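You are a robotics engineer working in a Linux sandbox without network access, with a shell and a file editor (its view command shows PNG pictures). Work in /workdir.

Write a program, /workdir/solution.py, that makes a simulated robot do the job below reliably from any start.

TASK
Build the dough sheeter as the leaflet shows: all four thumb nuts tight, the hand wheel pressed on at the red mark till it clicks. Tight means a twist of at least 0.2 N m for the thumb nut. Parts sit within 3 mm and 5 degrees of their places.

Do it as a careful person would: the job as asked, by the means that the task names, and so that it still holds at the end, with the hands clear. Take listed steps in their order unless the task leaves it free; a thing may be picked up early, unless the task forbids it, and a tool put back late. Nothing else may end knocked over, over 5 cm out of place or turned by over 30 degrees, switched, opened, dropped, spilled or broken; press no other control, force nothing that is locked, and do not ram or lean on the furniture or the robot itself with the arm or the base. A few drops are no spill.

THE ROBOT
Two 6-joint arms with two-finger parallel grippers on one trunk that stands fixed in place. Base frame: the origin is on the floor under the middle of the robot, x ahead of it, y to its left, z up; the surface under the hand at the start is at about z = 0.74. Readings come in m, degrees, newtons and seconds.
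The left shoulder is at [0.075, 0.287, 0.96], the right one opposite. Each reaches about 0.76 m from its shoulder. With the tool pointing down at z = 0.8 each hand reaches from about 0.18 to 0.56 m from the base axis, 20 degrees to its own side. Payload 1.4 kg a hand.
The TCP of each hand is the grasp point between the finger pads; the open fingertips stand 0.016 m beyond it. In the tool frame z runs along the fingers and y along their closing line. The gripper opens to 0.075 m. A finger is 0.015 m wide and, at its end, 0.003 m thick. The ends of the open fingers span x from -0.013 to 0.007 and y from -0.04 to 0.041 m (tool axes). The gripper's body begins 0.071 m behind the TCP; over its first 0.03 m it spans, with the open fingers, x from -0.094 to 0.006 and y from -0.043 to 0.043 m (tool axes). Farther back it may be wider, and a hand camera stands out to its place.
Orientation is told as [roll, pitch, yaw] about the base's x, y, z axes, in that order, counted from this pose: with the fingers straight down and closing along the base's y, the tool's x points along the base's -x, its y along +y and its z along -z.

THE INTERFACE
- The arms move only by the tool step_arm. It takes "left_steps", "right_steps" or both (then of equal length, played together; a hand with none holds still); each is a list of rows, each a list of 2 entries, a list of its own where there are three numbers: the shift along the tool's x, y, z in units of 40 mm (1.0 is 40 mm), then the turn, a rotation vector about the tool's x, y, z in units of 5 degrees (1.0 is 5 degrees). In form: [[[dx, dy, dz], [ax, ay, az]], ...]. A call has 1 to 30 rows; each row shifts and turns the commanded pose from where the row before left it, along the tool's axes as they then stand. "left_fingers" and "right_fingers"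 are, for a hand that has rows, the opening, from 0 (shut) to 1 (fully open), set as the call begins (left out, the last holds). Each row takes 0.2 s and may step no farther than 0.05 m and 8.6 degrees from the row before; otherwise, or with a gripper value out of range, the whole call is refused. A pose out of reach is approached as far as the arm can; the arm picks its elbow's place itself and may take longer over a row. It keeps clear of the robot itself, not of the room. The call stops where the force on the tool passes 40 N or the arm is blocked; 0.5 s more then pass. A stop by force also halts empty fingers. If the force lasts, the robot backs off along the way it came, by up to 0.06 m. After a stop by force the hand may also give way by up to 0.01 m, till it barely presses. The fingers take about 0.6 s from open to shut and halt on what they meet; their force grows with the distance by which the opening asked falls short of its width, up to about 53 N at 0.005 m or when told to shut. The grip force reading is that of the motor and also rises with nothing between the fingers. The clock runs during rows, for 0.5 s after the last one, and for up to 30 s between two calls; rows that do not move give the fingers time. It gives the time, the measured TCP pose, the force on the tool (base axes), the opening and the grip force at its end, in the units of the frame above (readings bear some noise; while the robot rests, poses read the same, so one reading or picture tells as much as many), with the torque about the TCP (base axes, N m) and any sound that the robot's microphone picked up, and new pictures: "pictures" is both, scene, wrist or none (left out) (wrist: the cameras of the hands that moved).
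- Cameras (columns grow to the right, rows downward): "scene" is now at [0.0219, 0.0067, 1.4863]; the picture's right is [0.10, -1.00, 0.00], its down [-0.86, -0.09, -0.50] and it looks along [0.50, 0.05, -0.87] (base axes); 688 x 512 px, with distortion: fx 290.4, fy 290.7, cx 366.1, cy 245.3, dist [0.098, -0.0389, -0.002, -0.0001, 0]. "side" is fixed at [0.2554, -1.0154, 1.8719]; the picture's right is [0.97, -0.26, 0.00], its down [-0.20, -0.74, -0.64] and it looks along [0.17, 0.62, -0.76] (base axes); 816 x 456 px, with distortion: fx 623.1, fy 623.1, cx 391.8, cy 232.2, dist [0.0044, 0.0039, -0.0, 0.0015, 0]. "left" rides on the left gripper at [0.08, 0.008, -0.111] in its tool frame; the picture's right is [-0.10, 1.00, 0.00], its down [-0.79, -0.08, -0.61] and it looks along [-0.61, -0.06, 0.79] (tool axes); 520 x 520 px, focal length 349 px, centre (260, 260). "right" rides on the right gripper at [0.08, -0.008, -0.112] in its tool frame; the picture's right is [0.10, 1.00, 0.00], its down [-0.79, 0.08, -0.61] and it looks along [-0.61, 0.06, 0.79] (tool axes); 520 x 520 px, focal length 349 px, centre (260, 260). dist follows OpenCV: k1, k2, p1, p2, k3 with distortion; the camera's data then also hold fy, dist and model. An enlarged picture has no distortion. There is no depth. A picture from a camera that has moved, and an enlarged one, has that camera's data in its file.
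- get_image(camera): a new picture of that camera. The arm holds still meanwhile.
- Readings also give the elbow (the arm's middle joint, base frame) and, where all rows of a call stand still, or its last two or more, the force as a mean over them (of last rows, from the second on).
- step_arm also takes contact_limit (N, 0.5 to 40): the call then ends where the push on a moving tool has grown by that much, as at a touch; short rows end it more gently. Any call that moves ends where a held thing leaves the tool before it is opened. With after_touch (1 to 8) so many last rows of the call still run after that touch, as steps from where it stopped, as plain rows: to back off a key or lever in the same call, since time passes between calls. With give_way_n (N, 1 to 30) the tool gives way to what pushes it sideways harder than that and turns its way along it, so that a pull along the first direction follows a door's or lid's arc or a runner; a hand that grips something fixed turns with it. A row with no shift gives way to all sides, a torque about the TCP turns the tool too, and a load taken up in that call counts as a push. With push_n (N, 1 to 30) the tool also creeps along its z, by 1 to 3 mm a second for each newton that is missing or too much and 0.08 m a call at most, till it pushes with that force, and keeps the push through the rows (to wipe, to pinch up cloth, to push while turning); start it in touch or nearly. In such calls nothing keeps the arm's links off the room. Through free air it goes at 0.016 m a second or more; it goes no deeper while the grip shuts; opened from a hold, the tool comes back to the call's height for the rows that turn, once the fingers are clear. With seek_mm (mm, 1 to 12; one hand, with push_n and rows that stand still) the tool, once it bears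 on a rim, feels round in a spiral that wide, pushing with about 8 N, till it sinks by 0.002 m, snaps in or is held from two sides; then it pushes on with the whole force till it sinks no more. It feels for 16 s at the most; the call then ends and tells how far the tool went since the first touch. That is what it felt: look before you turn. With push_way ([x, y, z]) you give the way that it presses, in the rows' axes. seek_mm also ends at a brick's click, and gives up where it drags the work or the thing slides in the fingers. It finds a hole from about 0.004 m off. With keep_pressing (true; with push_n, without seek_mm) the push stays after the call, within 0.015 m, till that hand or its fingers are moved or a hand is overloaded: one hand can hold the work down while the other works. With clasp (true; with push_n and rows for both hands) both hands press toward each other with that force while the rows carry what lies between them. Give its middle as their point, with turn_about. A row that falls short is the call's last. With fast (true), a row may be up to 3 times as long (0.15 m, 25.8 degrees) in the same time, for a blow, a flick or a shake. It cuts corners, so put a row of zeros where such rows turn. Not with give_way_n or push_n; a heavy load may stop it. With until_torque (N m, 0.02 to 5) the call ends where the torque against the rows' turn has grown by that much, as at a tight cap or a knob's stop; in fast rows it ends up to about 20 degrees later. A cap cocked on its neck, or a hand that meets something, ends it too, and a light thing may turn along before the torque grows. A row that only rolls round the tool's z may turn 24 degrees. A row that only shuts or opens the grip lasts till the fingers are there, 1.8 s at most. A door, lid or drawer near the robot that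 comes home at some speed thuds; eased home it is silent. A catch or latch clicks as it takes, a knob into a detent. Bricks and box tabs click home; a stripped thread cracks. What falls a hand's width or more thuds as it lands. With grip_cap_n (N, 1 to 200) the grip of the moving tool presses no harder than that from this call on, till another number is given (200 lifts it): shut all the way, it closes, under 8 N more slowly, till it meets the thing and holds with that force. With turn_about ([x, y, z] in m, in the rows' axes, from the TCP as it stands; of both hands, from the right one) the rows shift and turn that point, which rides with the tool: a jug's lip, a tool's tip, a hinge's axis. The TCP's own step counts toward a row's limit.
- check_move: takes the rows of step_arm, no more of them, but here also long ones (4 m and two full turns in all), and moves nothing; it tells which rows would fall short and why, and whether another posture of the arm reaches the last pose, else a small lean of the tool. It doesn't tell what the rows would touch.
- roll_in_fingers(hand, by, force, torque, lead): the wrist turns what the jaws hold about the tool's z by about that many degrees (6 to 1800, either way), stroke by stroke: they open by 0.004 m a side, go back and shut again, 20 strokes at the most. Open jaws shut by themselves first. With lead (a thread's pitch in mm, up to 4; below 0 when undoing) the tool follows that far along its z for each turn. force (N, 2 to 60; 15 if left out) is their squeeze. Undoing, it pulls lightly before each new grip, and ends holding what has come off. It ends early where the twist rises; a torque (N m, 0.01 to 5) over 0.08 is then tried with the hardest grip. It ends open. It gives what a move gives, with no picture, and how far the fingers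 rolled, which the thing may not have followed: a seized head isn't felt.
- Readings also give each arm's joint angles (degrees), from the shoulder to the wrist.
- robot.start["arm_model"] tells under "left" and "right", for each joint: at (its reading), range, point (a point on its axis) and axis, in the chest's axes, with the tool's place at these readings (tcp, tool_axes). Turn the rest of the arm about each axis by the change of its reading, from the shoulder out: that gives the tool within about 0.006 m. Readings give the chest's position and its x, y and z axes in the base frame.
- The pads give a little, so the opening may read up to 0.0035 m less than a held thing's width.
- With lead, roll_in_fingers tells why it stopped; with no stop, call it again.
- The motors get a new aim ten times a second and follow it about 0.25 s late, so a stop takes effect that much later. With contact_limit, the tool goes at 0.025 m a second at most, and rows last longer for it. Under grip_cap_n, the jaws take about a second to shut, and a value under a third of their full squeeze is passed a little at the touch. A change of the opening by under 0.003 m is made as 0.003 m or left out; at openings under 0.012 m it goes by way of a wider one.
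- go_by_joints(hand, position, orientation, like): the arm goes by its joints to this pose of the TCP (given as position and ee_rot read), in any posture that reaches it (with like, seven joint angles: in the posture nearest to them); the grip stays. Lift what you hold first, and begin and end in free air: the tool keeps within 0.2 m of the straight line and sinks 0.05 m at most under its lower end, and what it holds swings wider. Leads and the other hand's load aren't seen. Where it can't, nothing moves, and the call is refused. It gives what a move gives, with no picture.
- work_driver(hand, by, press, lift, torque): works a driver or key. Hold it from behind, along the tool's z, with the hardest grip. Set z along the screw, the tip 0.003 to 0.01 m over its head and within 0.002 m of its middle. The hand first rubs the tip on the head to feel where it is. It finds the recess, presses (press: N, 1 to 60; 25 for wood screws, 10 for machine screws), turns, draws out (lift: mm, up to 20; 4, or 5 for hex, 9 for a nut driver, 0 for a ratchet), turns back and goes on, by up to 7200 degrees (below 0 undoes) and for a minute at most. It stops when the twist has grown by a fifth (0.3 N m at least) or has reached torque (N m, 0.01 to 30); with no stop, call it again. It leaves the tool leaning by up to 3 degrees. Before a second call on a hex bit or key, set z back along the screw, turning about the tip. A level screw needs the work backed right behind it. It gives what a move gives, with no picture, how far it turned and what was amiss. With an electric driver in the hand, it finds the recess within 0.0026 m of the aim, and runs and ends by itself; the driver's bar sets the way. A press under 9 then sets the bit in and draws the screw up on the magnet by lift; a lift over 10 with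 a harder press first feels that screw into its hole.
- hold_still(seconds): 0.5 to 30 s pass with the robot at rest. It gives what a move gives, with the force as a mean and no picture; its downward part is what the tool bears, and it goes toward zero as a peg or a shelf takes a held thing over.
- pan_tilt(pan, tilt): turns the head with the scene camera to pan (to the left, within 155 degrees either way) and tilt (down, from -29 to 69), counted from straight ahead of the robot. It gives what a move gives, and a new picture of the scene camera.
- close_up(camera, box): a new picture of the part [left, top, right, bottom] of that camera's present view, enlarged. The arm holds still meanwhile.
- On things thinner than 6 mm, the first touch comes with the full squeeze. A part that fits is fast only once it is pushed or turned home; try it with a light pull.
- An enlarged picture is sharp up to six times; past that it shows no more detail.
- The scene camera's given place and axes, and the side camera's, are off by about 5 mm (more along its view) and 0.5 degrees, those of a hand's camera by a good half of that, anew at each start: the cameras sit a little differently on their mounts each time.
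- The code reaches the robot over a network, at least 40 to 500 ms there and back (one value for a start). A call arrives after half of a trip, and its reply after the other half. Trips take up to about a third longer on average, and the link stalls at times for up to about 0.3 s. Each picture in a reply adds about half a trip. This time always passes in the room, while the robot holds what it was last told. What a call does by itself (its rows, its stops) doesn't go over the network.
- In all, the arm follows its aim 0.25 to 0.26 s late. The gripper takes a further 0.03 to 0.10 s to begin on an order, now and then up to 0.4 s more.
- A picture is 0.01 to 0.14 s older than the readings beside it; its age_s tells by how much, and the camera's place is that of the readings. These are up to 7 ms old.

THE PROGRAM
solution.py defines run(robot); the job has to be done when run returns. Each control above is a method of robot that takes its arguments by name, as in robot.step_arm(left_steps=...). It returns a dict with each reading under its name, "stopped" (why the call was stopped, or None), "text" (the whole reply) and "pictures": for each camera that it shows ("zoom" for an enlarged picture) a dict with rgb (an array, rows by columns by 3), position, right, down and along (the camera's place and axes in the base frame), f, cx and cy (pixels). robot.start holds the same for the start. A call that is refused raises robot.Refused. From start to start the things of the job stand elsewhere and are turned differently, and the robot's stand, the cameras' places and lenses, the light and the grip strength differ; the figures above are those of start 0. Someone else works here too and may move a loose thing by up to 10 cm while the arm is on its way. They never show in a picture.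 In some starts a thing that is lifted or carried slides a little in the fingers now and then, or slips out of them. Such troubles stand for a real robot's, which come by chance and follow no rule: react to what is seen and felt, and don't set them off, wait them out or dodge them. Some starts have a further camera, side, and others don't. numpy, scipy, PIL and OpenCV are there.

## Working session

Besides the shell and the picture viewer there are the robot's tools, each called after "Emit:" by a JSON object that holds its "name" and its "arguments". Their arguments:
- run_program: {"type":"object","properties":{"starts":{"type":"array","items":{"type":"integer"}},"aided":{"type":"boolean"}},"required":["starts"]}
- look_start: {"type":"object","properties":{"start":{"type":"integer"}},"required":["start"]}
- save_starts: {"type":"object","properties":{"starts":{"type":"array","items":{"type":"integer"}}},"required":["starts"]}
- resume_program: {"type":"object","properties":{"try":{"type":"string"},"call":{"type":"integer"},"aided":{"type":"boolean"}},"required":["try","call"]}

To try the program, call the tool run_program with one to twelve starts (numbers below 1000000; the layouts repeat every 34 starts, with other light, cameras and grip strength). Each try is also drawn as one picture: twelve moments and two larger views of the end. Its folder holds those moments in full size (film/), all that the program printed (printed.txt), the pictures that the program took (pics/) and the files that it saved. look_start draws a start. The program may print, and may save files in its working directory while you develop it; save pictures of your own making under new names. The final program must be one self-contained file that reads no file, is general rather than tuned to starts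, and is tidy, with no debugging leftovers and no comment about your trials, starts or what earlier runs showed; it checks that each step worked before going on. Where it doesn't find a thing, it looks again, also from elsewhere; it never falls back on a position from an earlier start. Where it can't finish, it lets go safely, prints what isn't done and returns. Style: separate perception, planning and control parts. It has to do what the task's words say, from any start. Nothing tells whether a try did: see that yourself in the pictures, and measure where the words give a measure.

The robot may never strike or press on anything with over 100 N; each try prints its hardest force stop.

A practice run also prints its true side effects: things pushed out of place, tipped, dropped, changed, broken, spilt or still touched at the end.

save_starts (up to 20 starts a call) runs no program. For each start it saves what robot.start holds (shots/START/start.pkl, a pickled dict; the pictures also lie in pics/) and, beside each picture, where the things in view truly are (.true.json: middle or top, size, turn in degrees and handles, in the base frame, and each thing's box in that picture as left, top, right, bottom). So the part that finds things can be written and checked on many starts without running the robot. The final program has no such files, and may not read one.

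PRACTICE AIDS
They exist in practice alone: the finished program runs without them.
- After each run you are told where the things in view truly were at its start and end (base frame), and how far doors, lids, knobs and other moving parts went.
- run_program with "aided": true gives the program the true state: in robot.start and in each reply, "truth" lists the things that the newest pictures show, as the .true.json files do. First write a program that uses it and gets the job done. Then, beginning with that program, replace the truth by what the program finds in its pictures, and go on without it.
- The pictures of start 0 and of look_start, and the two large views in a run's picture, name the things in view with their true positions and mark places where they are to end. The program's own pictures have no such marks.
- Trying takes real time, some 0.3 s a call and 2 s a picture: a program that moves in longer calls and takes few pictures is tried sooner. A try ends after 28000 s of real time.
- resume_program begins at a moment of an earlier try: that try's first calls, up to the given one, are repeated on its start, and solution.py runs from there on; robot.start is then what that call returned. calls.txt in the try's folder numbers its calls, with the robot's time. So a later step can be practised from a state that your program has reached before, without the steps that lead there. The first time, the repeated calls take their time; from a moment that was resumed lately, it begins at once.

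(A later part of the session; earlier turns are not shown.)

Emit:
{"name": "run_program", "arguments": {"starts": [15,6,13,16,12,7,14,17,3,0], "aided": true}}

```text
start 15: the program ran to its end; ended at 1860 s after 938 calls; force stops 0; side effects: none; picture: runs/040_start15/film.png
truly, at the start (base frame, m): sheeter base middle [0.45, 0.07, 0.804], turned -90.0 degrees; bearing block middle [0.392, -0.168, 0.758], turned -1.0 degrees; bearing block middle [0.334, -0.432, 0.758], turned 44.0 degrees; bearing block middle [0.32, -0.24, 0.758], turned 27.0 degrees; bearing block middle [0.344, -0.353, 0.758], turned -81.0 degrees; gap spacer middle [0.489, -0.252, 0.744], turned 54.0 degrees; clamp bar middle [0.511, -0.108, 0.748], turned 82.0 degrees; dough board middle [0.602, 0.123, 0.749], turned -81.0 degrees; gap spacer middle [0.432, -0.421, 0.744], turned -51.0 degrees; clamp bar middle [0.537, -0.409, 0.748], turned 162.0 degrees; dough board middle [0.61, -0.085, 0.749], turned -90.0 degrees; plain roller middle [0.458, 0.34, 0.766], turned -91.0 degrees; drive roller middle [0.471, 0.261, 0.766], turned -91.0 degrees; roller guard middle [0.451, 0.503, 0.754], turned -37.0 degrees; thumb nut middle [0.311, 0.191, 0.747], turned 173.0 degrees; thumb nut middle [0.317, 0.072, 0.747], turned -126.0 degrees
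truly, at the end (base frame, m): sheeter base middle [0.45, 0.07, 0.804], turned -90.0 degrees; bearing block middle [0.449, 0.176, 0.77], turned 90.0 degrees; bearing block middle [0.45, -0.035, 0.814], turned 90.0 degrees; bearing block middle [0.45, -0.035, 0.77], turned 90.0 degrees; bearing block middle [0.449, 0.175, 0.814], turned -90.0 degrees; gap spacer middle [0.45, 0.175, 0.792], turned 90.0 degrees; clamp bar middle [0.45, 0.176, 0.84], turned 90.0 degrees; dough board middle [0.506, 0.07, 0.801], turned -90.0 degrees; gap spacer middle [0.45, -0.035, 0.792], turned -90.0 degrees; clamp bar middle [0.45, -0.035, 0.84], turned 90.0 degrees; dough board middle [0.394, 0.07, 0.801], turned 90.0 degrees; plain roller middle [0.449, 0.07, 0.78], turned -180.0 degrees; drive roller middle [0.45, 0.057, 0.824], turned -180.0 degrees; roller guard middle [0.449, 0.071, 0.862], turned -90.0 degrees; thumb nut middle [0.478, 0.175, 0.859], turned 172.0 degrees; thumb nut middle [0.422, 0.175, 0.859], turned 65.0 degrees
gap spacer away from the red mark: the part slipped out of the fingers
gap spacer away from the red mark: stopped in row 1 (left hand): the held thing left the tool; the commanded pose is now the measured one
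roller guard: the part slipped out of the fingers
hand wheel: the part slipped out of the fingers
ALL DONE
calls 938 real 2634 s

start 6: the program ran to its end; ended at 1651 s after 935 calls; force stops 1, the hardest at 40 N; side effects: none; picture: runs/040_start6/film.png
truly, at the start (base frame, m): sheeter base middle [0.404, 0.183, 0.804], turned -87.0 degrees; bearing block middle [0.294, -0.02, 0.758], turned 103.0 degrees; bearing block middle [0.248, -0.131, 0.758], turned -169.0 degrees; bearing block middle [0.284, -0.364, 0.758], turned 172.0 degrees; bearing block middle [0.296, -0.271, 0.758], turned -69.0 degrees; gap spacer middle [0.328, -0.139, 0.744], turned -96.0 degrees; clamp bar middle [0.43, -0.022, 0.748], turned -146.0 degrees; dough board middle [0.562, 0.238, 0.749], turned -92.0 degrees; gap spacer middle [0.299, -0.205, 0.744], turned 90.0 degrees; clamp bar middle [0.61, -0.198, 0.748], turned -7.0 degrees; dough board middle [0.547, 0.02, 0.749], turned -90.0 degrees; plain roller middle [0.401, 0.45, 0.766], turned -91.0 degrees; drive roller middle [0.414, 0.372, 0.766], turned -91.0 degrees; roller guard middle [0.524, 0.641, 0.754], turned 75.0 degrees; thumb nut middle [0.252, 0.31, 0.747], turned -142.0 degrees; thumb nut middle [0.249, 0.202, 0.747], turned 91.0 degrees
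truly, at the end (base frame, m): sheeter base middle [0.404, 0.183, 0.804], turned -87.0 degrees; bearing block middle [0.399, 0.288, 0.77], turned 93.0 degrees; bearing block middle [0.408, 0.078, 0.814], turned 92.0 degrees; bearing block middle [0.408, 0.078, 0.77], turned -87.0 degrees; bearing block middle [0.399, 0.288, 0.814], turned -88.0 degrees; gap spacer middle [0.399, 0.288, 0.792], turned -87.0 degrees; clamp bar middle [0.4, 0.288, 0.84], turned -87.0 degrees; dough board middle [0.46, 0.186, 0.801], turned 92.0 degrees; gap spacer middle [0.409, 0.078, 0.792], turned 92.0 degrees; clamp bar middle [0.409, 0.079, 0.84], turned -87.0 degrees; dough board middle [0.348, 0.18, 0.801], turned -87.0 degrees; plain roller middle [0.404, 0.183, 0.78], turned -177.0 degrees; drive roller middle [0.404, 0.17, 0.824], turned -178.0 degrees; roller guard middle [0.403, 0.184, 0.862], turned -88.0 degrees; thumb nut middle [0.427, 0.289, 0.859], turned 115.0 degrees; thumb nut middle [0.437, 0.079, 0.859], turned -16.0 degrees
plain roller: the hand met something
gap spacer at the red mark: the part slipped out of the fingers
upper bearing block away from the red mark: the part slipped out of the fingers
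upper bearing block at the red mark: the part slipped out of the fingers
ALL DONE
calls 935 real 2464 s

start 13: the program ran to its end; ended at 2019 s after 920 calls; force stops 0; side effects: none; picture: runs/040_start13/film.png
truly, at the start (base frame, m): sheeter base middle [0.446, 0.174, 0.804], turned -90.0 degrees; bearing block middle [0.353, -0.053, 0.758], turned -16.0 degrees; bearing block middle [0.413, -0.204, 0.758], turned 0.0 degrees; bearing block middle [0.512, -0.222, 0.758], turned -54.0 degrees; bearing block middle [0.532, -0.349, 0.758], turned -26.0 degrees; gap spacer middle [0.44, -0.042, 0.744], turned 165.0 degrees; clamp bar middle [0.464, -0.122, 0.748], turned -85.0 degrees; dough board middle [0.599, 0.224, 0.749], turned -92.0 degrees; gap spacer middle [0.568, -0.129, 0.744], turned 24.0 degrees; clamp bar middle [0.378, -0.33, 0.748], turned -62.0 degrees; dough board middle [0.597, 0.026, 0.749], turned -91.0 degrees; plain roller middle [0.446, 0.446, 0.766], turned -94.0 degrees; drive roller middle [0.456, 0.367, 0.766], turned -94.0 degrees; roller guard middle [0.432, 0.628, 0.754], turned -119.0 degrees; thumb nut middle [0.308, 0.283, 0.747], turned 20.0 degrees; thumb nut middle [0.309, 0.226, 0.747], turned -59.0 degrees
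truly, at the end (base frame, m): sheeter base middle [0.446, 0.174, 0.804], turned -90.0 degrees; bearing block middle [0.447, 0.279, 0.77], turned 89.0 degrees; bearing block middle [0.446, 0.279, 0.814], turned 90.0 degrees; bearing block middle [0.446, 0.069, 0.77], turned -90.0 degrees; bearing block middle [0.446, 0.07, 0.814], turned -90.0 degrees; gap spacer middle [0.446, 0.28, 0.792], turned -90.0 degrees; clamp bar middle [0.446, 0.279, 0.84], turned -90.0 degrees; dough board middle [0.502, 0.174, 0.801], turned -90.0 degrees; gap spacer middle [0.445, 0.069, 0.792], turned -90.0 degrees; clamp bar middle [0.446, 0.069, 0.84], turned -90.0 degrees; dough board middle [0.39, 0.175, 0.801], turned -90.0 degrees; plain roller middle [0.447, 0.173, 0.78], turned 180.0 degrees; drive roller middle [0.446, 0.161, 0.824], turned -180.0 degrees; roller guard middle [0.446, 0.174, 0.862], turned 89.0 degrees; thumb nut middle [0.418, 0.069, 0.859], turned 171.0 degrees; thumb nut middle [0.419, 0.279, 0.859], turned 27.0 degrees
near dough board: the part slipped out of the fingers
near dough board: the hand does not get to the part
gap spacer at the red mark: the part is not where it was
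gap spacer at the red mark: the part does not sit right in the hand
gap spacer at the red mark: the part slipped out of the fingers
thumb nut 2: the part slipped out of the fingers
ALL DONE
calls 920 real 2793 s

start 16: the program ran to its end; ended at 1981 s after 1016 calls; force stops 0; side effects: none; picture: runs/040_start16/film.png
truly, at the start (base frame, m): sheeter base middle [0.492, 0.187, 0.804], turned -92.0 degrees; bearing block middle [0.531, 0.008, 0.758], turned -85.0 degrees; bearing block middle [0.498, -0.282, 0.758], turned 117.0 degrees; bearing block middle [0.349, -0.121, 0.758], turned 2.0 degrees; bearing block middle [0.373, -0.235, 0.758], turned -89.0 degrees; gap spacer middle [0.384, -0.015, 0.744], turned 119.0 degrees; clamp bar middle [0.575, -0.141, 0.748], turned 8.0 degrees; dough board middle [0.651, 0.234, 0.749], turned -92.0 degrees; gap spacer middle [0.459, -0.173, 0.744], turned -87.0 degrees; clamp bar middle [0.376, -0.322, 0.748], turned 166.0 degrees; dough board middle [0.645, 0.03, 0.749], turned -85.0 degrees; plain roller middle [0.478, 0.444, 0.766], turned -88.0 degrees; drive roller middle [0.496, 0.367, 0.766], turned -88.0 degrees; roller guard middle [0.495, 0.598, 0.754], turned -41.0 degrees; thumb nut middle [0.367, 0.284, 0.747], turned 84.0 degrees; thumb nut middle [0.343, 0.228, 0.747], turned -77.0 degrees
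truly, at the end (base frame, m): sheeter base middle [0.492, 0.187, 0.804], turned -92.0 degrees; bearing block middle [0.489, 0.082, 0.77], turned -92.0 degrees; bearing block middle [0.488, 0.081, 0.814], turned 88.0 degrees; bearing block middle [0.495, 0.292, 0.77], turned 88.0 degrees; bearing block middle [0.494, 0.292, 0.814], turned 88.0 degrees; gap spacer middle [0.495, 0.292, 0.792], turned 88.0 degrees; clamp bar middle [0.488, 0.082, 0.84], turned -92.0 degrees; dough board middle [0.435, 0.188, 0.801], turned -92.0 degrees; gap spacer middle [0.488, 0.081, 0.792], turned -92.0 degrees; clamp bar middle [0.495, 0.292, 0.84], turned 89.0 degrees; dough board middle [0.547, 0.184, 0.801], turned -92.0 degrees; plain roller middle [0.492, 0.188, 0.78], turned -2.0 degrees; drive roller middle [0.491, 0.174, 0.824], turned 178.0 degrees; roller guard middle [0.491, 0.187, 0.862], turned -92.0 degrees; thumb nut middle [0.467, 0.292, 0.859], turned 42.0 degrees; thumb nut middle [0.461, 0.083, 0.859], turned -17.0 degrees
near dough board: the part slipped out of the fingers
gap spacer away from the red mark: the part is not where it was
roller guard: the part slipped out of the fingers
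thumb nut 4: the part slipped out of the fingers
ALL DONE
calls 1016 real 3030 s

start 12: the program ran to its end; ended at 1525 s after 776 calls; force stops 0; side effects: none; picture: runs/040_start12/film.png
truly, at the start (base frame, m): sheeter base middle [0.44, 0.113, 0.804], turned -81.0 degrees; bearing block middle [0.282, 0.014, 0.758], turned -3.0 degrees; bearing block middle [0.302, -0.1, 0.758], turned -4.0 degrees; bearing block middle [0.287, -0.303, 0.758], turned 13.0 degrees; bearing block middle [0.387, -0.234, 0.758], turned -88.0 degrees; gap spacer middle [0.403, -0.101, 0.744], turned -83.0 degrees; clamp bar middle [0.37, -0.314, 0.748], turned -54.0 degrees; dough board middle [0.593, 0.223, 0.749], turned -90.0 degrees; gap spacer middle [0.381, -0.168, 0.744], turned -113.0 degrees; clamp bar middle [0.5, -0.295, 0.748], turned 83.0 degrees; dough board middle [0.6, 0.025, 0.749], turned -90.0 degrees; plain roller middle [0.468, 0.447, 0.766], turned -88.0 degrees; drive roller middle [0.486, 0.37, 0.766], turned -88.0 degrees; roller guard middle [0.567, 0.597, 0.754], turned 9.0 degrees; thumb nut middle [0.278, 0.351, 0.747], turned 107.0 degrees; thumb nut middle [0.287, 0.264, 0.747], turned 62.0 degrees
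truly, at the end (base frame, m): sheeter base middle [0.44, 0.113, 0.804], turned -81.0 degrees; bearing block middle [0.424, 0.217, 0.77], turned 99.0 degrees; bearing block middle [0.456, 0.009, 0.77], turned -81.0 degrees; bearing block middle [0.456, 0.009, 0.814], turned 99.0 degrees; bearing block middle [0.424, 0.217, 0.814], turned 99.0 degrees; gap spacer middle [0.424, 0.216, 0.792], turned -81.0 degrees; clamp bar middle [0.424, 0.217, 0.84], turned -81.0 degrees; dough board middle [0.495, 0.12, 0.801], turned -81.0 degrees; gap spacer middle [0.455, 0.009, 0.792], turned -81.0 degrees; clamp bar middle [0.455, 0.009, 0.84], turned 99.0 degrees; dough board middle [0.384, 0.104, 0.801], turned -81.0 degrees; plain roller middle [0.441, 0.113, 0.78], turned -171.0 degrees; drive roller middle [0.442, 0.1, 0.824], turned -171.0 degrees; roller guard middle [0.44, 0.114, 0.862], turned -81.0 degrees; thumb nut middle [0.483, 0.013, 0.859], turned -10.0 degrees; thumb nut middle [0.452, 0.221, 0.859], turned -5.0 degrees
gap spacer at the red mark: the part is not where it was
ALL DONE
calls 776 real 2257 s

start 7: the program ran to its end; ended at 1506 s after 822 calls; force stops 0; side effects: none; picture: runs/040_start7/film.png
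truly, at the start (base frame, m): sheeter base middle [0.407, 0.132, 0.804], turned -88.0 degrees; bearing block middle [0.3, -0.051, 0.758], turned 122.0 degrees; bearing block middle [0.415, -0.079, 0.758], turned 48.0 degrees; bearing block middle [0.523, -0.144, 0.758], turned 93.0 degrees; bearing block middle [0.28, -0.31, 0.758], turned 55.0 degrees; gap spacer middle [0.381, -0.327, 0.744], turned 97.0 degrees; clamp bar middle [0.277, -0.178, 0.748], turned -112.0 degrees; dough board middle [0.579, 0.178, 0.749], turned -73.0 degrees; gap spacer middle [0.636, -0.045, 0.744], turned 173.0 degrees; clamp bar middle [0.419, -0.221, 0.748], turned -109.0 degrees; dough board middle [0.566, -0.018, 0.749], turned -96.0 degrees; plain roller middle [0.456, 0.412, 0.766], turned -100.0 degrees; drive roller middle [0.457, 0.333, 0.766], turned -100.0 degrees; roller guard middle [0.435, 0.59, 0.754], turned -11.0 degrees; thumb nut middle [0.238, 0.26, 0.747], turned -161.0 degrees; thumb nut middle [0.261, 0.177, 0.747], turned -123.0 degrees
truly, at the end (base frame, m): sheeter base middle [0.407, 0.132, 0.804], turned -88.0 degrees; bearing block middle [0.404, 0.238, 0.814], turned 92.0 degrees; bearing block middle [0.404, 0.237, 0.77], turned 92.0 degrees; bearing block middle [0.411, 0.027, 0.77], turned 92.0 degrees; bearing block middle [0.411, 0.027, 0.814], turned 92.0 degrees; gap spacer middle [0.404, 0.237, 0.792], turned 92.0 degrees; clamp bar middle [0.411, 0.027, 0.84], turned -88.0 degrees; dough board middle [0.463, 0.134, 0.801], turned -88.0 degrees; gap spacer middle [0.411, 0.027, 0.792], turned 92.0 degrees; clamp bar middle [0.404, 0.238, 0.84], turned -88.0 degrees; dough board middle [0.352, 0.131, 0.801], turned -88.0 degrees; plain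 roller middle [0.408, 0.133, 0.78], turned -178.0 degrees; drive roller middle [0.408, 0.119, 0.824], turned -178.0 degrees; roller guard middle [0.408, 0.133, 0.862], turned -88.0 degrees; thumb nut middle [0.376, 0.236, 0.859], turned -165.0 degrees; thumb nut middle [0.432, 0.238, 0.859], turned -64.0 degrees
gap spacer away from the red mark: the part is not where it was
hand wheel: the part slipped out of the fingers
ALL DONE
calls 822 real 2268 s

start 14: the program ran to its end; ended at 1896 s after 1075 calls; force stops 0; side effects: none; picture: runs/040_start14/film.png
truly, at the start (base frame, m): sheeter base middle [0.49, 0.212, 0.804], turned -89.0 degrees; bearing block middle [0.345, -0.074, 0.758], turned 73.0 degrees; bearing block middle [0.52, -0.252, 0.758], turned -98.0 degrees; bearing block middle [0.507, -0.16, 0.758], turned 54.0 degrees; bearing block middle [0.42, -0.182, 0.758], turned -166.0 degrees; gap spacer middle [0.457, -0.075, 0.744], turned 53.0 degrees; clamp bar middle [0.461, 0.005, 0.748], turned 107.0 degrees; dough board middle [0.655, 0.272, 0.749], turned -88.0 degrees; gap spacer middle [0.359, 0.011, 0.744], turned 75.0 degrees; clamp bar middle [0.633, -0.087, 0.748], turned 77.0 degrees; dough board middle [0.646, 0.069, 0.749], turned -93.0 degrees; plain roller middle [0.531, 0.492, 0.766], turned -88.0 degrees; drive roller middle [0.548, 0.414, 0.766], turned -88.0 degrees; roller guard middle [0.49, 0.681, 0.754], turned 105.0 degrees; thumb nut middle [0.359, 0.374, 0.747], turned -42.0 degrees; thumb nut middle [0.32, 0.25, 0.747], turned -136.0 degrees
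truly, at the end (base frame, m): sheeter base middle [0.49, 0.212, 0.804], turned -89.0 degrees; bearing block middle [0.488, 0.317, 0.77], turned 91.0 degrees; bearing block middle [0.492, 0.107, 0.814], turned -89.0 degrees; bearing block middle [0.488, 0.317, 0.814], turned 91.0 degrees; bearing block middle [0.493, 0.107, 0.77], turned -89.0 degrees; gap spacer middle [0.492, 0.108, 0.792], turned 91.0 degrees; clamp bar middle [0.488, 0.317, 0.84], turned 91.0 degrees; dough board middle [0.546, 0.214, 0.801], turned 92.0 degrees; gap spacer middle [0.488, 0.318, 0.792], turned 91.0 degrees; clamp bar middle [0.492, 0.108, 0.84], turned 91.0 degrees; dough board middle [0.434, 0.211, 0.801], turned -88.0 degrees; plain roller middle [0.49, 0.213, 0.78], turned -179.0 degrees; drive roller middle [0.49, 0.199, 0.824], turned -179.0 degrees; roller guard middle [0.49, 0.213, 0.862], turned -89.0 degrees; thumb nut middle [0.464, 0.107, 0.859], turned 171.0 degrees; thumb nut middle [0.52, 0.108, 0.859], turned 161.0 degrees
lower bearing block at the red mark: the part is not where it was
far dough board: the part does not go in
ALL DONE
calls 1075 real 2866 s

start 17: the program ran to its end; ended at 1970 s after 1065 calls; force stops 0; side effects: none; picture: runs/040_start17/film.png
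truly, at the start (base frame, m): sheeter base middle [0.507, 0.118, 0.804], turned -88.0 degrees; bearing block middle [0.756, -0.194, 0.758], turned 168.0 degrees; bearing block middle [0.425, -0.206, 0.758], turned -22.0 degrees; bearing block middle [0.362, -0.31, 0.758], turned 134.0 degrees; bearing block middle [0.515, -0.427, 0.758], turned 118.0 degrees; gap spacer middle [0.493, -0.168, 0.744], turned -163.0 degrees; clamp bar middle [0.325, -0.021, 0.748], turned 175.0 degrees; dough board middle [0.666, 0.189, 0.749], turned -95.0 degrees; gap spacer middle [0.392, -0.091, 0.744], turned 31.0 degrees; clamp bar middle [0.598, -0.29, 0.748], turned -108.0 degrees; dough board middle [0.658, -0.02, 0.749], turned -91.0 degrees; plain roller middle [0.482, 0.394, 0.766], turned -91.0 degrees; drive roller middle [0.495, 0.316, 0.766], turned -91.0 degrees; roller guard middle [0.489, 0.562, 0.754], turned -21.0 degrees; thumb nut middle [0.352, 0.25, 0.747], turned 125.0 degrees; thumb nut middle [0.375, 0.153, 0.747], turned 9.0 degrees
truly, at the end (base frame, m): sheeter base middle [0.507, 0.118, 0.804], turned -88.0 degrees; bearing block middle [0.51, 0.013, 0.814], turned -88.0 degrees; bearing block middle [0.503, 0.223, 0.77], turned -88.0 degrees; bearing block middle [0.51, 0.013, 0.77], turned 92.0 degrees; bearing block middle [0.503, 0.223, 0.814], turned 92.0 degrees; gap spacer middle [0.51, 0.013, 0.792], turned 92.0 degrees; clamp bar middle [0.503, 0.223, 0.84], turned -88.0 degrees; dough board middle [0.563, 0.12, 0.801], turned -87.0 degrees; gap spacer middle [0.503, 0.223, 0.792], turned 92.0 degrees; clamp bar middle [0.51, 0.013, 0.84], turned -88.0 degrees; dough board middle [0.449, 0.117, 0.805], turned -90.0 degrees; plain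 roller middle [0.506, 0.119, 0.78], turned -178.0 degrees; drive roller middle [0.507, 0.105, 0.824], turned -178.0 degrees; roller guard middle [0.506, 0.117, 0.862], turned -88.0 degrees; thumb nut middle [0.482, 0.012, 0.859], turned -83.0 degrees; thumb nut middle [0.475, 0.222, 0.859], turned 135.0 degrees
near dough board: the part slipped out of the fingers
upper bearing block away from the red mark: the part slipped out of the fingers
thumb nut 4: the part slipped out of the fingers
thumb nut 4: the part slipped out of the fingers
ALL DONE
calls 1065 real 2870 s

start 3: the program ran to its end; ended at 2537 s after 1220 calls; force stops 0; side effects: none; picture: runs/040_start3/film.png
truly, at the start (base frame, m): sheeter base middle [0.481, 0.069, 0.804], turned -89.0 degrees; bearing block middle [0.553, -0.14, 0.758], turned 166.0 degrees; bearing block middle [0.576, -0.414, 0.758], turned 157.0 degrees; bearing block middle [0.519, -0.253, 0.758], turned -31.0 degrees; bearing block middle [0.354, -0.344, 0.758], turned -61.0 degrees; gap spacer middle [0.388, -0.214, 0.744], turned -26.0 degrees; clamp bar middle [0.388, -0.449, 0.748], turned 143.0 degrees; dough board middle [0.659, 0.125, 0.749], turned -91.0 degrees; gap spacer middle [0.38, -0.11, 0.744], turned 91.0 degrees; clamp bar middle [0.459, -0.339, 0.748], turned -87.0 degrees; dough board middle [0.631, -0.078, 0.749], turned -86.0 degrees; plain roller middle [0.553, 0.38, 0.766], turned -91.0 degrees; drive roller middle [0.566, 0.302, 0.766], turned -91.0 degrees; roller guard middle [0.571, 0.513, 0.754], turned -22.0 degrees; thumb nut middle [0.387, 0.24, 0.747], turned 34.0 degrees; thumb nut middle [0.351, 0.115, 0.747], turned -175.0 degrees
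truly, at the end (base frame, m): sheeter base middle [0.481, 0.069, 0.804], turned -89.0 degrees; bearing block middle [0.479, 0.175, 0.77], turned -89.0 degrees; bearing block middle [0.481, -0.036, 0.814], turned 91.0 degrees; bearing block middle [0.479, 0.175, 0.814], turned -89.0 degrees; bearing block middle [0.482, -0.036, 0.77], turned -89.0 degrees; gap spacer middle [0.481, -0.035, 0.792], turned -89.0 degrees; clamp bar middle [0.482, -0.036, 0.84], turned 91.0 degrees; dough board middle [0.536, 0.07, 0.801], turned 91.0 degrees; gap spacer middle [0.48, 0.174, 0.792], turned 91.0 degrees; clamp bar middle [0.479, 0.174, 0.84], turned -89.0 degrees; dough board middle [0.425, 0.069, 0.801], turned -90.0 degrees; plain roller middle [0.481, 0.071, 0.78], turned -179.0 degrees; drive roller middle [0.48, 0.057, 0.824], turned -179.0 degrees; roller guard middle [0.481, 0.069, 0.862], turned -90.0 degrees; thumb nut middle [0.507, 0.175, 0.859], turned 52.0 degrees; thumb nut middle [0.451, 0.174, 0.859], turned 16.0 degrees
upper bearing block away from the red mark: the part is not in its seat
upper bearing block away from the red mark: the part is not in its seat
upper bearing block away from the red mark: the part is not in its seat
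upper bearing block away from the red mark: the part is not in its seat
upper bearing block away from the red mark: the part is not in its seat
upper bearing block away from the red mark: the part is not in its seat
upper bearing block away from the red mark: the part is not in its seat
ALL DONE
calls 1220 real 3718 s

start 0: the program ran to its end; ended at 1244 s after 709 calls; force stops 0; side effects: none; picture: runs/040_start0/film.png
truly, at the start (base frame, m): sheeter base middle [0.45, 0.02, 0.804], turned -90.0 degrees; bearing block middle [0.327, -0.244, 0.758], turned -8.0 degrees; bearing block middle [0.329, -0.348, 0.758], turned 65.0 degrees; bearing block middle [0.512, -0.445, 0.758], turned -31.0 degrees; bearing block middle [0.478, -0.251, 0.758], turned 11.0 degrees; gap spacer middle [0.717, -0.374, 0.744], turned -79.0 degrees; clamp bar middle [0.329, -0.482, 0.748], turned -32.0 degrees; dough board middle [0.606, 0.082, 0.749], turned 86.0 degrees; gap spacer middle [0.431, -0.144, 0.744], turned 94.0 degrees; clamp bar middle [0.444, -0.384, 0.748], turned -174.0 degrees; dough board middle [0.629, -0.11, 0.749], turned -90.0 degrees; plain roller middle [0.416, 0.286, 0.766], turned -90.0 degrees; drive roller middle [0.431, 0.209, 0.766], turned -90.0 degrees; roller guard middle [0.407, 0.492, 0.754], turned -143.0 degrees; thumb nut middle [0.304, 0.126, 0.747], turned -1.0 degrees; thumb nut middle [0.303, 0.017, 0.747], turned 62.0 degrees
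truly, at the end (base frame, m): sheeter base middle [0.45, 0.02, 0.804], turned -90.0 degrees; bearing block middle [0.45, 0.126, 0.77], turned -90.0 degrees; bearing block middle [0.451, -0.085, 0.814], turned 90.0 degrees; bearing block middle [0.451, -0.085, 0.77], turned -90.0 degrees; bearing block middle [0.45, 0.125, 0.814], turned -90.0 degrees; gap spacer middle [0.45, -0.085, 0.792], turned -90.0 degrees; clamp bar middle [0.329, -0.482, 0.748], turned -32.0 degrees; dough board middle [0.394, 0.021, 0.801], turned 91.0 degrees; gap spacer middle [0.45, 0.125, 0.792], turned 90.0 degrees; clamp bar middle [0.45, 0.126, 0.851], turned -90.0 degrees; dough board middle [0.506, 0.021, 0.801], turned -90.0 degrees; plain roller middle [0.451, 0.018, 0.78], turned -180.0 degrees; drive roller middle [0.451, 0.008, 0.824], turned -180.0 degrees; roller guard middle [0.407, 0.492, 0.754], turned -143.0 degrees; thumb nut middle [0.304, 0.126, 0.747], turned -1.0 degrees; thumb nut middle [0.303, 0.017, 0.747], turned 62.0 degrees
clamp bar away from the red mark: the part is not in its seat
clamp bar away from the red mark: the part is not in its seat
clamp bar away from the red mark: the part is not in its seat
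clamp bar away from the red mark: the part is not in its seat
clamp bar away from the red mark: the part is not in its seat
clamp bar away from the red mark: the part is not in its seat
clamp bar away from the red mark: the part is not in its seat
clamp bar away from the red mark: the part is not in its seat
clamp bar away from the red mark: the part is not in its seat
FAILED 10 clamp bar away from the red mark
calls 709 real 1659 s
```

```bash
cd /workdir; head -3 runs/040_start0/log.txt | cut -c1-150; grep -c STRESS runs/040_start*/log.txt; sed -n '/^COMPLETE clamp bar away/,$p' runs/040_start0/log.txt | sed -n '/^LOWER_ONTO/,$p' | cut -c1-215 | head -110
```

```text
START 0 /workdir/runs/040_start0
  #1 5s(3) l n20 [71.2 499.1 1001.4] [0.0 -0.8 87.1] F [-1 0 0] T [-0.01 0.00 0.02] w75.0 g0   
  #2 9s(3) r n19 [69.8 -498.2 1000.8] [-0.2 -1.1 -87.1] F [1 -1 0] T [0.03 -0.01 -0.01] w75.0 g0   
runs/040_start0/log.txt:13
runs/040_start12/log.txt:0
runs/040_start13/log.txt:0
runs/040_start14/log.txt:21
runs/040_start15/log.txt:0
runs/040_start16/log.txt:0
runs/040_start17/log.txt:20
runs/040_start3/log.txt:20
runs/040_start6/log.txt:0
runs/040_start7/log.txt:0
LOWER_ONTO right clamp bar away from the red mark cost2.2 drop14 final1 grasp[5 -0 21][-0.66 0.00 -0.75]
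  #458 734s(10) r n30 [440.5 130.5 905.6] [7.5 -39.7 -7.7] F [-0 1 0] T [-0.02 0.02 -0.02] w23.0 g53   
STRESS clamp [1.5 -0.0 0.0][0.0 0.0 0.0]
  look135 r ok1 tool[0.0 -0.6 -0.1][-0.1 -0.0 -0.1] grip0.89[-0.0 -0.0 0.1][0.1 0.0 0.0] EST-TRUE[2.5 -0.3 -0.0] ray[0.95 0.06 -0.30] tilt1 B0.80 low: 
  #460 736s(2) r n1 [438.7 133.7 895.3] [7.7 -40.1 -7.5] F [2 3 -2] T [-0.04 -0.04 -0.01] w23.0 g53   
     glide [-0.8 2.3 -8.0][0.2 -0.5 0.2] left [0.8 -0.9 2.3][0.1 -0.1 -0.1]
  #461 737s(3) r n1 [439.9 133.9 897.0] [7.9 -40.3 -7.7] F [-1 -1 -0] T [0.04 -0.04 0.00] w23.0 g53   
     glide [0.8 -0.9 2.3][0.1 -0.1 -0.1] left [-0.4 -1.1 0.7][-0.0 0.1 -0.1]
  #462 738s(1) r n1 [439.5 132.3 896.5] [7.7 -40.2 -7.6] F [2 2 -0] T [-0.02 0.01 -0.02] w23.0 g53   
     glide [-0.4 -1.1 0.7][-0.0 0.1 -0.1] left [0.0 0.5 1.1][0.1 0.0 -0.0]
  look136 r ok1 tool[-0.0 -0.4 -0.4][-0.1 0.0 -0.0] grip0.88[-0.0 -0.0 -0.0][0.0 -0.1 -0.0] EST-TRUE[1.7 0.0 0.6] ray[0.95 0.07 -0.29] B0.73 low: 
  #464 740s(2) r n1 [441.0 132.6 898.9] [8.1 -40.2 -8.0] F [-3 -3 -1] T [0.02 -0.02 -0.02] w23.0 g53   
     glide [0.1 1.0 1.4][0.2 0.0 0.0] left [-1.4 0.6 -0.9][-0.1 0.1 0.2]
  #465 741s(1) r n1 [439.1 133.7 898.4] [8.0 -40.2 -7.7] F [2 3 -0] T [0.03 0.02 0.00] w23.0 g53   
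     glide [-1.4 0.6 -0.9][-0.1 0.1 0.2] left [0.5 -0.4 -0.4][0.0 0.1 -0.1]
  #466 742s(1) r n1 [438.8 132.8 897.8] [7.8 -40.1 -7.6] F [2 2 -0] T [-0.05 0.02 -0.02] w23.0 g53   
     glide [0.5 -0.4 -0.4][0.0 0.1 -0.1] left [0.7 0.4 0.1][0.1 -0.0 -0.1]
  look137 r ok1 tool[0.3 -0.4 -0.1][-0.0 -0.0 -0.1] grip0.85[0.0 0.0 -0.0][0.0 -0.0 0.0] EST-TRUE[1.3 -0.8 0.8] ray[0.95 0.07 -0.29] B0.75 low: 
  #468 744s(2) r n1 [440.3 134.0 899.8] [8.2 -40.3 -7.9] F [-1 -2 -1] T [0.01 0.01 0.01] w23.0 g53   
     glide [0.4 0.8 0.2][0.2 -0.0 0.0] left [-1.1 -0.4 -1.7][-0.1 0.2 0.1]
  #469 745s(1) r n1 [438.7 133.0 897.2] [7.8 -39.7 -7.5] F [-1 -1 -1] T [0.01 -0.02 -0.01] w23.0 g52   
     glide [-1.1 -0.4 -1.7][-0.1 0.2 0.1] left [0.5 0.6 0.8][0.1 -0.4 -0.1]
  #470 746s(1) r n1 [438.0 133.4 895.7] [8.0 -39.9 -7.6] F [-1 -2 -0] T [0.04 -0.02 -0.03] w23.0 g53   
     glide [0.5 0.6 0.8][0.1 -0.4 -0.1] left [1.2 0.2 2.4][-0.0 -0.2 -0.1]
  look138 r ok1 tool[0.1 -0.2 0.1][-0.0 -0.0 -0.0] grip0.88[0.0 -0.0 -0.0][0.0 0.0 0.0] EST-TRUE[1.6 -0.4 -0.3] ray[0.95 0.07 -0.30] B0.75 low: 
  #472 748s(2) r n1 [440.8 134.4 901.3] [8.5 -40.3 -8.0] F [-1 -2 -2] T [0.01 0.03 0.00] w23.0 g53   
     glide [1.1 0.4 2.3][0.0 -0.2 -0.1] left [-1.6 -0.7 -3.3][-0.3 0.2 0.0]
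  #473 748s(2) r n1 [438.2 133.4 895.0] [7.9 -40.0 -7.5] F [1 2 0] T [0.00 0.03 -0.02] w23.0 g53   
     glide [-1.6 -0.7 -3.3][-0.3 0.2 0.0] left [0.9 0.3 2.8][0.1 -0.1 -0.1]
  #474 750s(3) r n1 [439.3 135.1 901.2] [8.2 -40.3 -8.0] F [-2 -2 -1] T [0.04 0.00 0.03] w23.0 g53   
     glide [0.9 0.3 2.8][0.1 -0.1 -0.1] left [-0.2 -1.4 -3.3][-0.1 0.2 0.2]
  #475 752s(6) r n6 [440.5 132.3 880.7] [7.9 -40.3 -7.9] F [-0 3 0] T [0.01 0.01 -0.01] w23.0 g53 contact_limit=15  
     glide [-0.2 -1.4 -18.3][-0.1 0.2 0.2] left [-1.6 1.5 1.9][0.1 0.2 0.3]
  look139 r ok1 tool[-0.3 0.3 -0.3][0.0 0.0 0.0] grip0.84[0.2 -0.0 -0.1][-0.0 0.0 0.0] EST-TRUE[2.9 -1.2 0.8] ray[0.96 0.06 -0.29] B0.82 low: 
  #477 754s(7) r n4 [439.5 133.0 873.0] [7.7 -40.4 -7.4] F [-0 1 -0] T [-0.06 0.00 0.00] w23.0 g53 contact_limit=15  
     glide [0.1 -0.0 -8.8][0.0 0.2 0.3] left [0.9 -0.6 -1.1][0.2 0.3 -0.1]
  look140 r ok1 tool[-0.1 -0.1 -0.0][-0.1 0.0 0.1] grip0.82[0.0 -0.0 -0.0][0.0 0.1 -0.0] EST-TRUE[1.9 -0.8 0.1] ray[0.96 0.07 -0.29] B0.80 low: 
   MOVED clamp bar [448 125 855] -> [450 126 851] yaw -89.0 -90.0 tilt 8
  #479 756s(4) r n1 [439.3 132.8 871.9] [7.9 -40.2 -7.6] F [0 1 -1] T [0.01 0.04 0.04] w30.9 g0 f=31.5  
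  #480 758s(2) r n7 [440.2 132.4 922.8] [8.5 -40.4 -7.9] F [-1 -0 0] T [0.03 0.00 -0.01] w30.9 g0   
     glide [0.0 0.0 50.0][0.0 0.0 0.0] left [-0.4 -0.5 -0.7][-0.5 0.3 -0.1]
  look141 r ok1 tool[-0.1 0.3 -0.2][-0.0 -0.0 0.1] EST-TRUE[1.2 -1.0 -11.0] ray[0.79 0.06 -0.61] tilt8 last0.17 B0.56 low: bas0.48 cla0.17
CHECK_SEATED clamp[451 125 832]
  #482 766s(5) r n30 [80.0 -506.4 1008.3] [-1.2 -2.0 -85.3] F [0 -1 0] T [0.02 -0.02 0.00] w30.9 g0   
  #483 767s(1) r n1 [71.1 -499.6 1008.1] [-0.4 -1.5 -87.0] F [0 -0 1] T [-0.04 0.03 -0.03] w30.9 g0   
SETBACK in check_seated the part is not in its seat
SETBACK in lower_onto the part is not in its seat
WITHDRAW
SURVEY clamp bar away from the red mark
HUNT clamp[451 125 832]  clamp bar away from the red mark
  HUNT1 clamp views1 5s found0
     *78 [0.81] [450 125 852] up [0.00 -0.13 0.99]  EST-TRUE[-0.3 -0.9 1.0] tilt8
      40 [0.90] [396 478 777] up [0.10 -0.99 0.05]  EST-TRUE[-54.3 351.8 -74.3] tilt8
      37 [0.62] [449 124 861] up [-0.22 -0.10 0.97]  EST-TRUE[-0.9 -2.5 9.9] tilt8
  #493 785s(9) l n29 [447.1 153.6 923.9] [-1.0 -19.4 -78.4] F [0 0 1] T [-0.02 0.00 0.02] w74.5 g0 f=75.0  
  look142 l ok1 tool[-0.3 -0.1 0.1][0.1 -0.0 0.0] EST-TRUE[1.2 -1.0 -11.0] ray[0.06 -0.65 -0.76] tilt8 last-1.00 B0.76 low: 
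  HUNT1 clamp views2 8s found1
     *152 [0.82 0.75] [451 125 851] up [0.01 -0.12 0.99]  EST-TRUE[0.8 -0.6 -0.5] tilt8
      43 [0.91 nan] [396 478 776] up [0.11 -0.99 0.05]  EST-TRUE[-53.9 352.3 -75.0] tilt8
      14 [0.82 nan] [737 12 763] up [0.32 -0.63 -0.71]  EST-TRUE[286.8 -113.6 -88.4] tilt8
WORLD missing {} [('lea', 'l', '[719 -39 743]'), ('bas', 'l', '[452 20 740]'), ('gua', 'l', '[407 492 740]'), ('whe', 'l', '[598 -309 740]'), ('cla', 'l', '[332 -482 740]'), ('cla', 'l', '[451 124 843]'), ('nut', 'l
EASE clamp[451 124 843] clamp bar away from the red mark 
TAKE left clamp[451 124 843] cost1.6 drop11 final1 grasp[-14 0 21][0.17 0.00 -0.98]
  #495 796s(7) l n15 [437.0 129.5 930.9] [-6.8 -9.6 1.7] F [-2 0 -1] T [0.00 -0.03 -0.05] w37.4 g0 f=38.0  
  look143 l ok1 tool[1.2 1.0 0.5][0.1 -0.2 0.2] focus0.84[-0.1 -0.2 0.2][-0.1 -0.1 -0.2] EST-TRUE[0.7 -0.8 -0.3] ray[0.53 -0.13 -0.84] tilt8 B0.74 low: 
  #497 799s(2) l n7 [435.1 129.0 880.2] [-6.4 -9.5 2.1] F [0 0 2] T [-0.02 0.03 -0.02] w37.4 g0   
     glide [-1.5 -0.9 -52.8][0.3 0.1 0.2] left [0.3 -1.1 -2.0][-0.1 -0.1 -0.3]
  look144 l ok1 tool[0.2 0.1 0.2][-0.1 -0.0 -0.0] focus0.79[0.1 -0.1 0.1][-0.3 0.1 0.1] EST-TRUE[0.8 -0.9 -0.2] ray[0.67 -0.15 -0.73] tilt8 B0.75 low: 
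  #499 802s(1) l n5 [435.9 125.6 861.6] [-6.5 -9.5 2.0] F [-0 0 -0] T [0.03 0.01 0.00] w37.4 g0   
     glide [0.3 -3.0 -18.0][-0.4 0.0 -0.2] left [-0.6 0.1 0.6][-0.3 0.0 -0.1]
  #500 803s(2) l n1 [435.7 125.5 861.7] [-6.4 -9.5 2.0] F [-0 0 0] T [-0.01 -0.03 0.03] w23.0 g53 f=0.0  
  #501 806s(6) l n9 [436.2 123.4 863.4] [0.5 -9.4 0.8] F [-0 1 1] T [-0.02 -0.02 -0.03] w23.0 g53 contact_limit=15  
     glide [0.2 -2.5 1.0][7.2 0.5 0.0] left [-0.2 -0.2 -0.2][0.4 0.1 -0.1]
  look145 l ok1 tool[0.5 0.1 0.2][-0.0 -0.1 0.0] grip0.79[-0.1 -0.1 0.0][-0.1 0.0 0.0] EST-TRUE[1.6 -0.7 0.1] ray[0.72 -0.06 -0.69] tilt1 B0.91 low: 
  #503 808s(4) l n1 [436.1 123.3 862.8] [1.0 -9.5 0.6] F [-2 1 4] T [-0.03 -0.06 0.01] w23.0 g53 contact_limit=15  
     glide [-0.7 -0.2 -2.5][0.4 0.2 -0.1] left [-0.6 -0.1 -1.8][-0.1 0.3 0.1]
  look146 l ok1 tool[0.1 -0.1 0.2][-0.1 -0.0 -0.0] grip0.82[-0.0 -0.0 0.0][-0.1 -0.0 -0.0] EST-TRUE[1.6 0.1 -0.4] ray[0.72 -0.06 -0.69] B0.92 low: 
  #505 810s(5) l n1 [436.5 123.8 863.3] [1.0 -9.7 0.7] F [0 -0 1] T [0.00 0.01 0.01] w32.0 g0 f=31.5  
  #506 812s(2) l n7 [436.4 123.9 908.6] [1.0 -9.2 0.7] F [-0 0 0] T [-0.01 0.02 -0.03] w32.0 g0   
     glide [0.0 0.0 50.0][0.0 0.0 0.0] left [0.6 0.4 4.9][-0.0 -0.6 -0.0]
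  look147 l ok1 tool[-0.1 -0.5 -0.7][-0.0 0.1 -0.1] EST-TRUE[1.2 -1.0 -11.0] ray[0.56 -0.04 -0.83] tilt8 last0.33 B0.78 low: cla0.33
CHECK_SEATED clamp[451 125 832]
  #508 818s(4) l n21 [70.2 500.5 1003.8] [0.2 -1.0 86.8] F [0 1 1] T [-0.04 0.03 0.01] w32.0 g0   
SETBACK in check_seated the part is not in its seat
SETBACK in ease the part is not in its seat
WITHDRAW
SURVEY clamp bar away from the red mark
HUNT clamp[451 125 832]  clamp bar away from the red mark
  HUNT3 clamp views1 5s found0
     *76 [0.80] [449 125 853] up [-0.01 -0.13 0.99]  EST-TRUE[-0.7 -1.1 2.4] tilt8
      37 [0.89] [396 479 776] up [-0.11 0.99 0.05]  EST-TRUE[-53.7 352.5 -75.4] tilt8
      36 [0.62] [449 123 862] up [-0.23 -0.09 0.97]  EST-TRUE[-0.7 -2.7 10.9] tilt8
  #518 836s(10) l n29 [447.0 150.8 924.2] [-0.9 -19.6 -78.6] F [-3 -0 0] T [0.02 0.02 0.00] w75.0 g0 f=75.0  
  look148 l ok1 tool[0.2 0.6 -0.1][0.1 -0.0 0.1] EST-TRUE[1.2 -1.0 -11.0] ray[0.06 -0.64 -0.76] tilt8 last-1.00 B0.77 low: 
  HUNT3 clamp views2 7s found1
     *150 [0.80 0.75] [451 125 851] up [-0.00 -0.12 0.99]  EST-TRUE[1.4 -0.6 -0.5] tilt8
      39 [0.90 nan] [397 479 775] up [-0.11 0.99 0.05]  EST-TRUE[-53.3 353.0 -76.0] tilt8
      2 [nan 0.54] [737 8 766] up [0.27 -0.68 0.68]  EST-TRUE[286.6 -118.2 -84.6] tilt8
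WORLD missing {} [('lea', 'l', '[719 -39 743]'), ('bas', 'l', '[452 20 740]'), ('gua', 'l', '[407 492 740]'), ('whe', 'l', '[598 -309 740]'), ('cla', 'l', '[332 -482 740]'), ('cla', 'l', '[451 124 843]'), ('nut', 'l
EASE clamp[451 124 843] clamp bar away from the red mark 
TAKE left clamp[451 124 843] cost1.9 drop11 final1 grasp[-16 0 21][0.42 0.00 -0.91]
  #520 848s(7) l n15 [434.2 129.5 932.0] [-7.1 -23.6 3.7] F [1 -1 -0] T [0.03 0.06 -0.01] w38.0 g0 f=38.0  
  look149 l ok1 tool[0.5 0.2 0.5][0.0 -0.1 -0.1] focus0.90[0.1 0.0 0.2][-0.2 0.1 -0.4] EST-TRUE[1.5 -0.5 -0.2] ray[0.67 -0.11 -0.74] tilt8 B0.71 low: 
  #522 851s(2) l n7 [435.0 128.5 880.1] [-7.2 -23.8 3.8] F [0 -0 1] T [0.02 0.02 -0.02] w38.0 g0   
     glide [1.3 -0.5 -53.1][-0.1 -0.0 0.2] left [0.5 -0.3 -1.2][-0.1 0.1 0.2]
  look150 l ok1 tool[0.1 -0.0 0.5][-0.1 -0.0 0.1] focus0.86[-0.0 -0.2 -0.3][-0.2 0.1 0.1] EST-TRUE[1.5 -0.7 -0.5] ray[0.80 -0.13 -0.58] tilt8 B0.72 low: 
  #524 854s(1) l n5 [435.8 125.5 862.5] [-7.2 -23.6 4.0] F [-1 0 -0] T [-0.03 0.03 -0.01] w38.0 g0   
     glide [0.4 -2.4 -17.8][-0.1 0.2 0.2] left [-0.5 0.4 -0.2][-0.1 0.0 0.0]
  #525 855s(2) l n1 [436.3 126.0 862.7] [-7.1 -23.6 4.3] F [-0 0 -0] T [-0.04 0.01 -0.03] w23.0 g54 f=0.0  
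  #526 858s(5) l n9 [436.0 122.7 864.3] [0.7 -24.4 0.9] F [0 0 2] T [-0.02 0.00 0.01] w23.0 g53 contact_limit=15  
```

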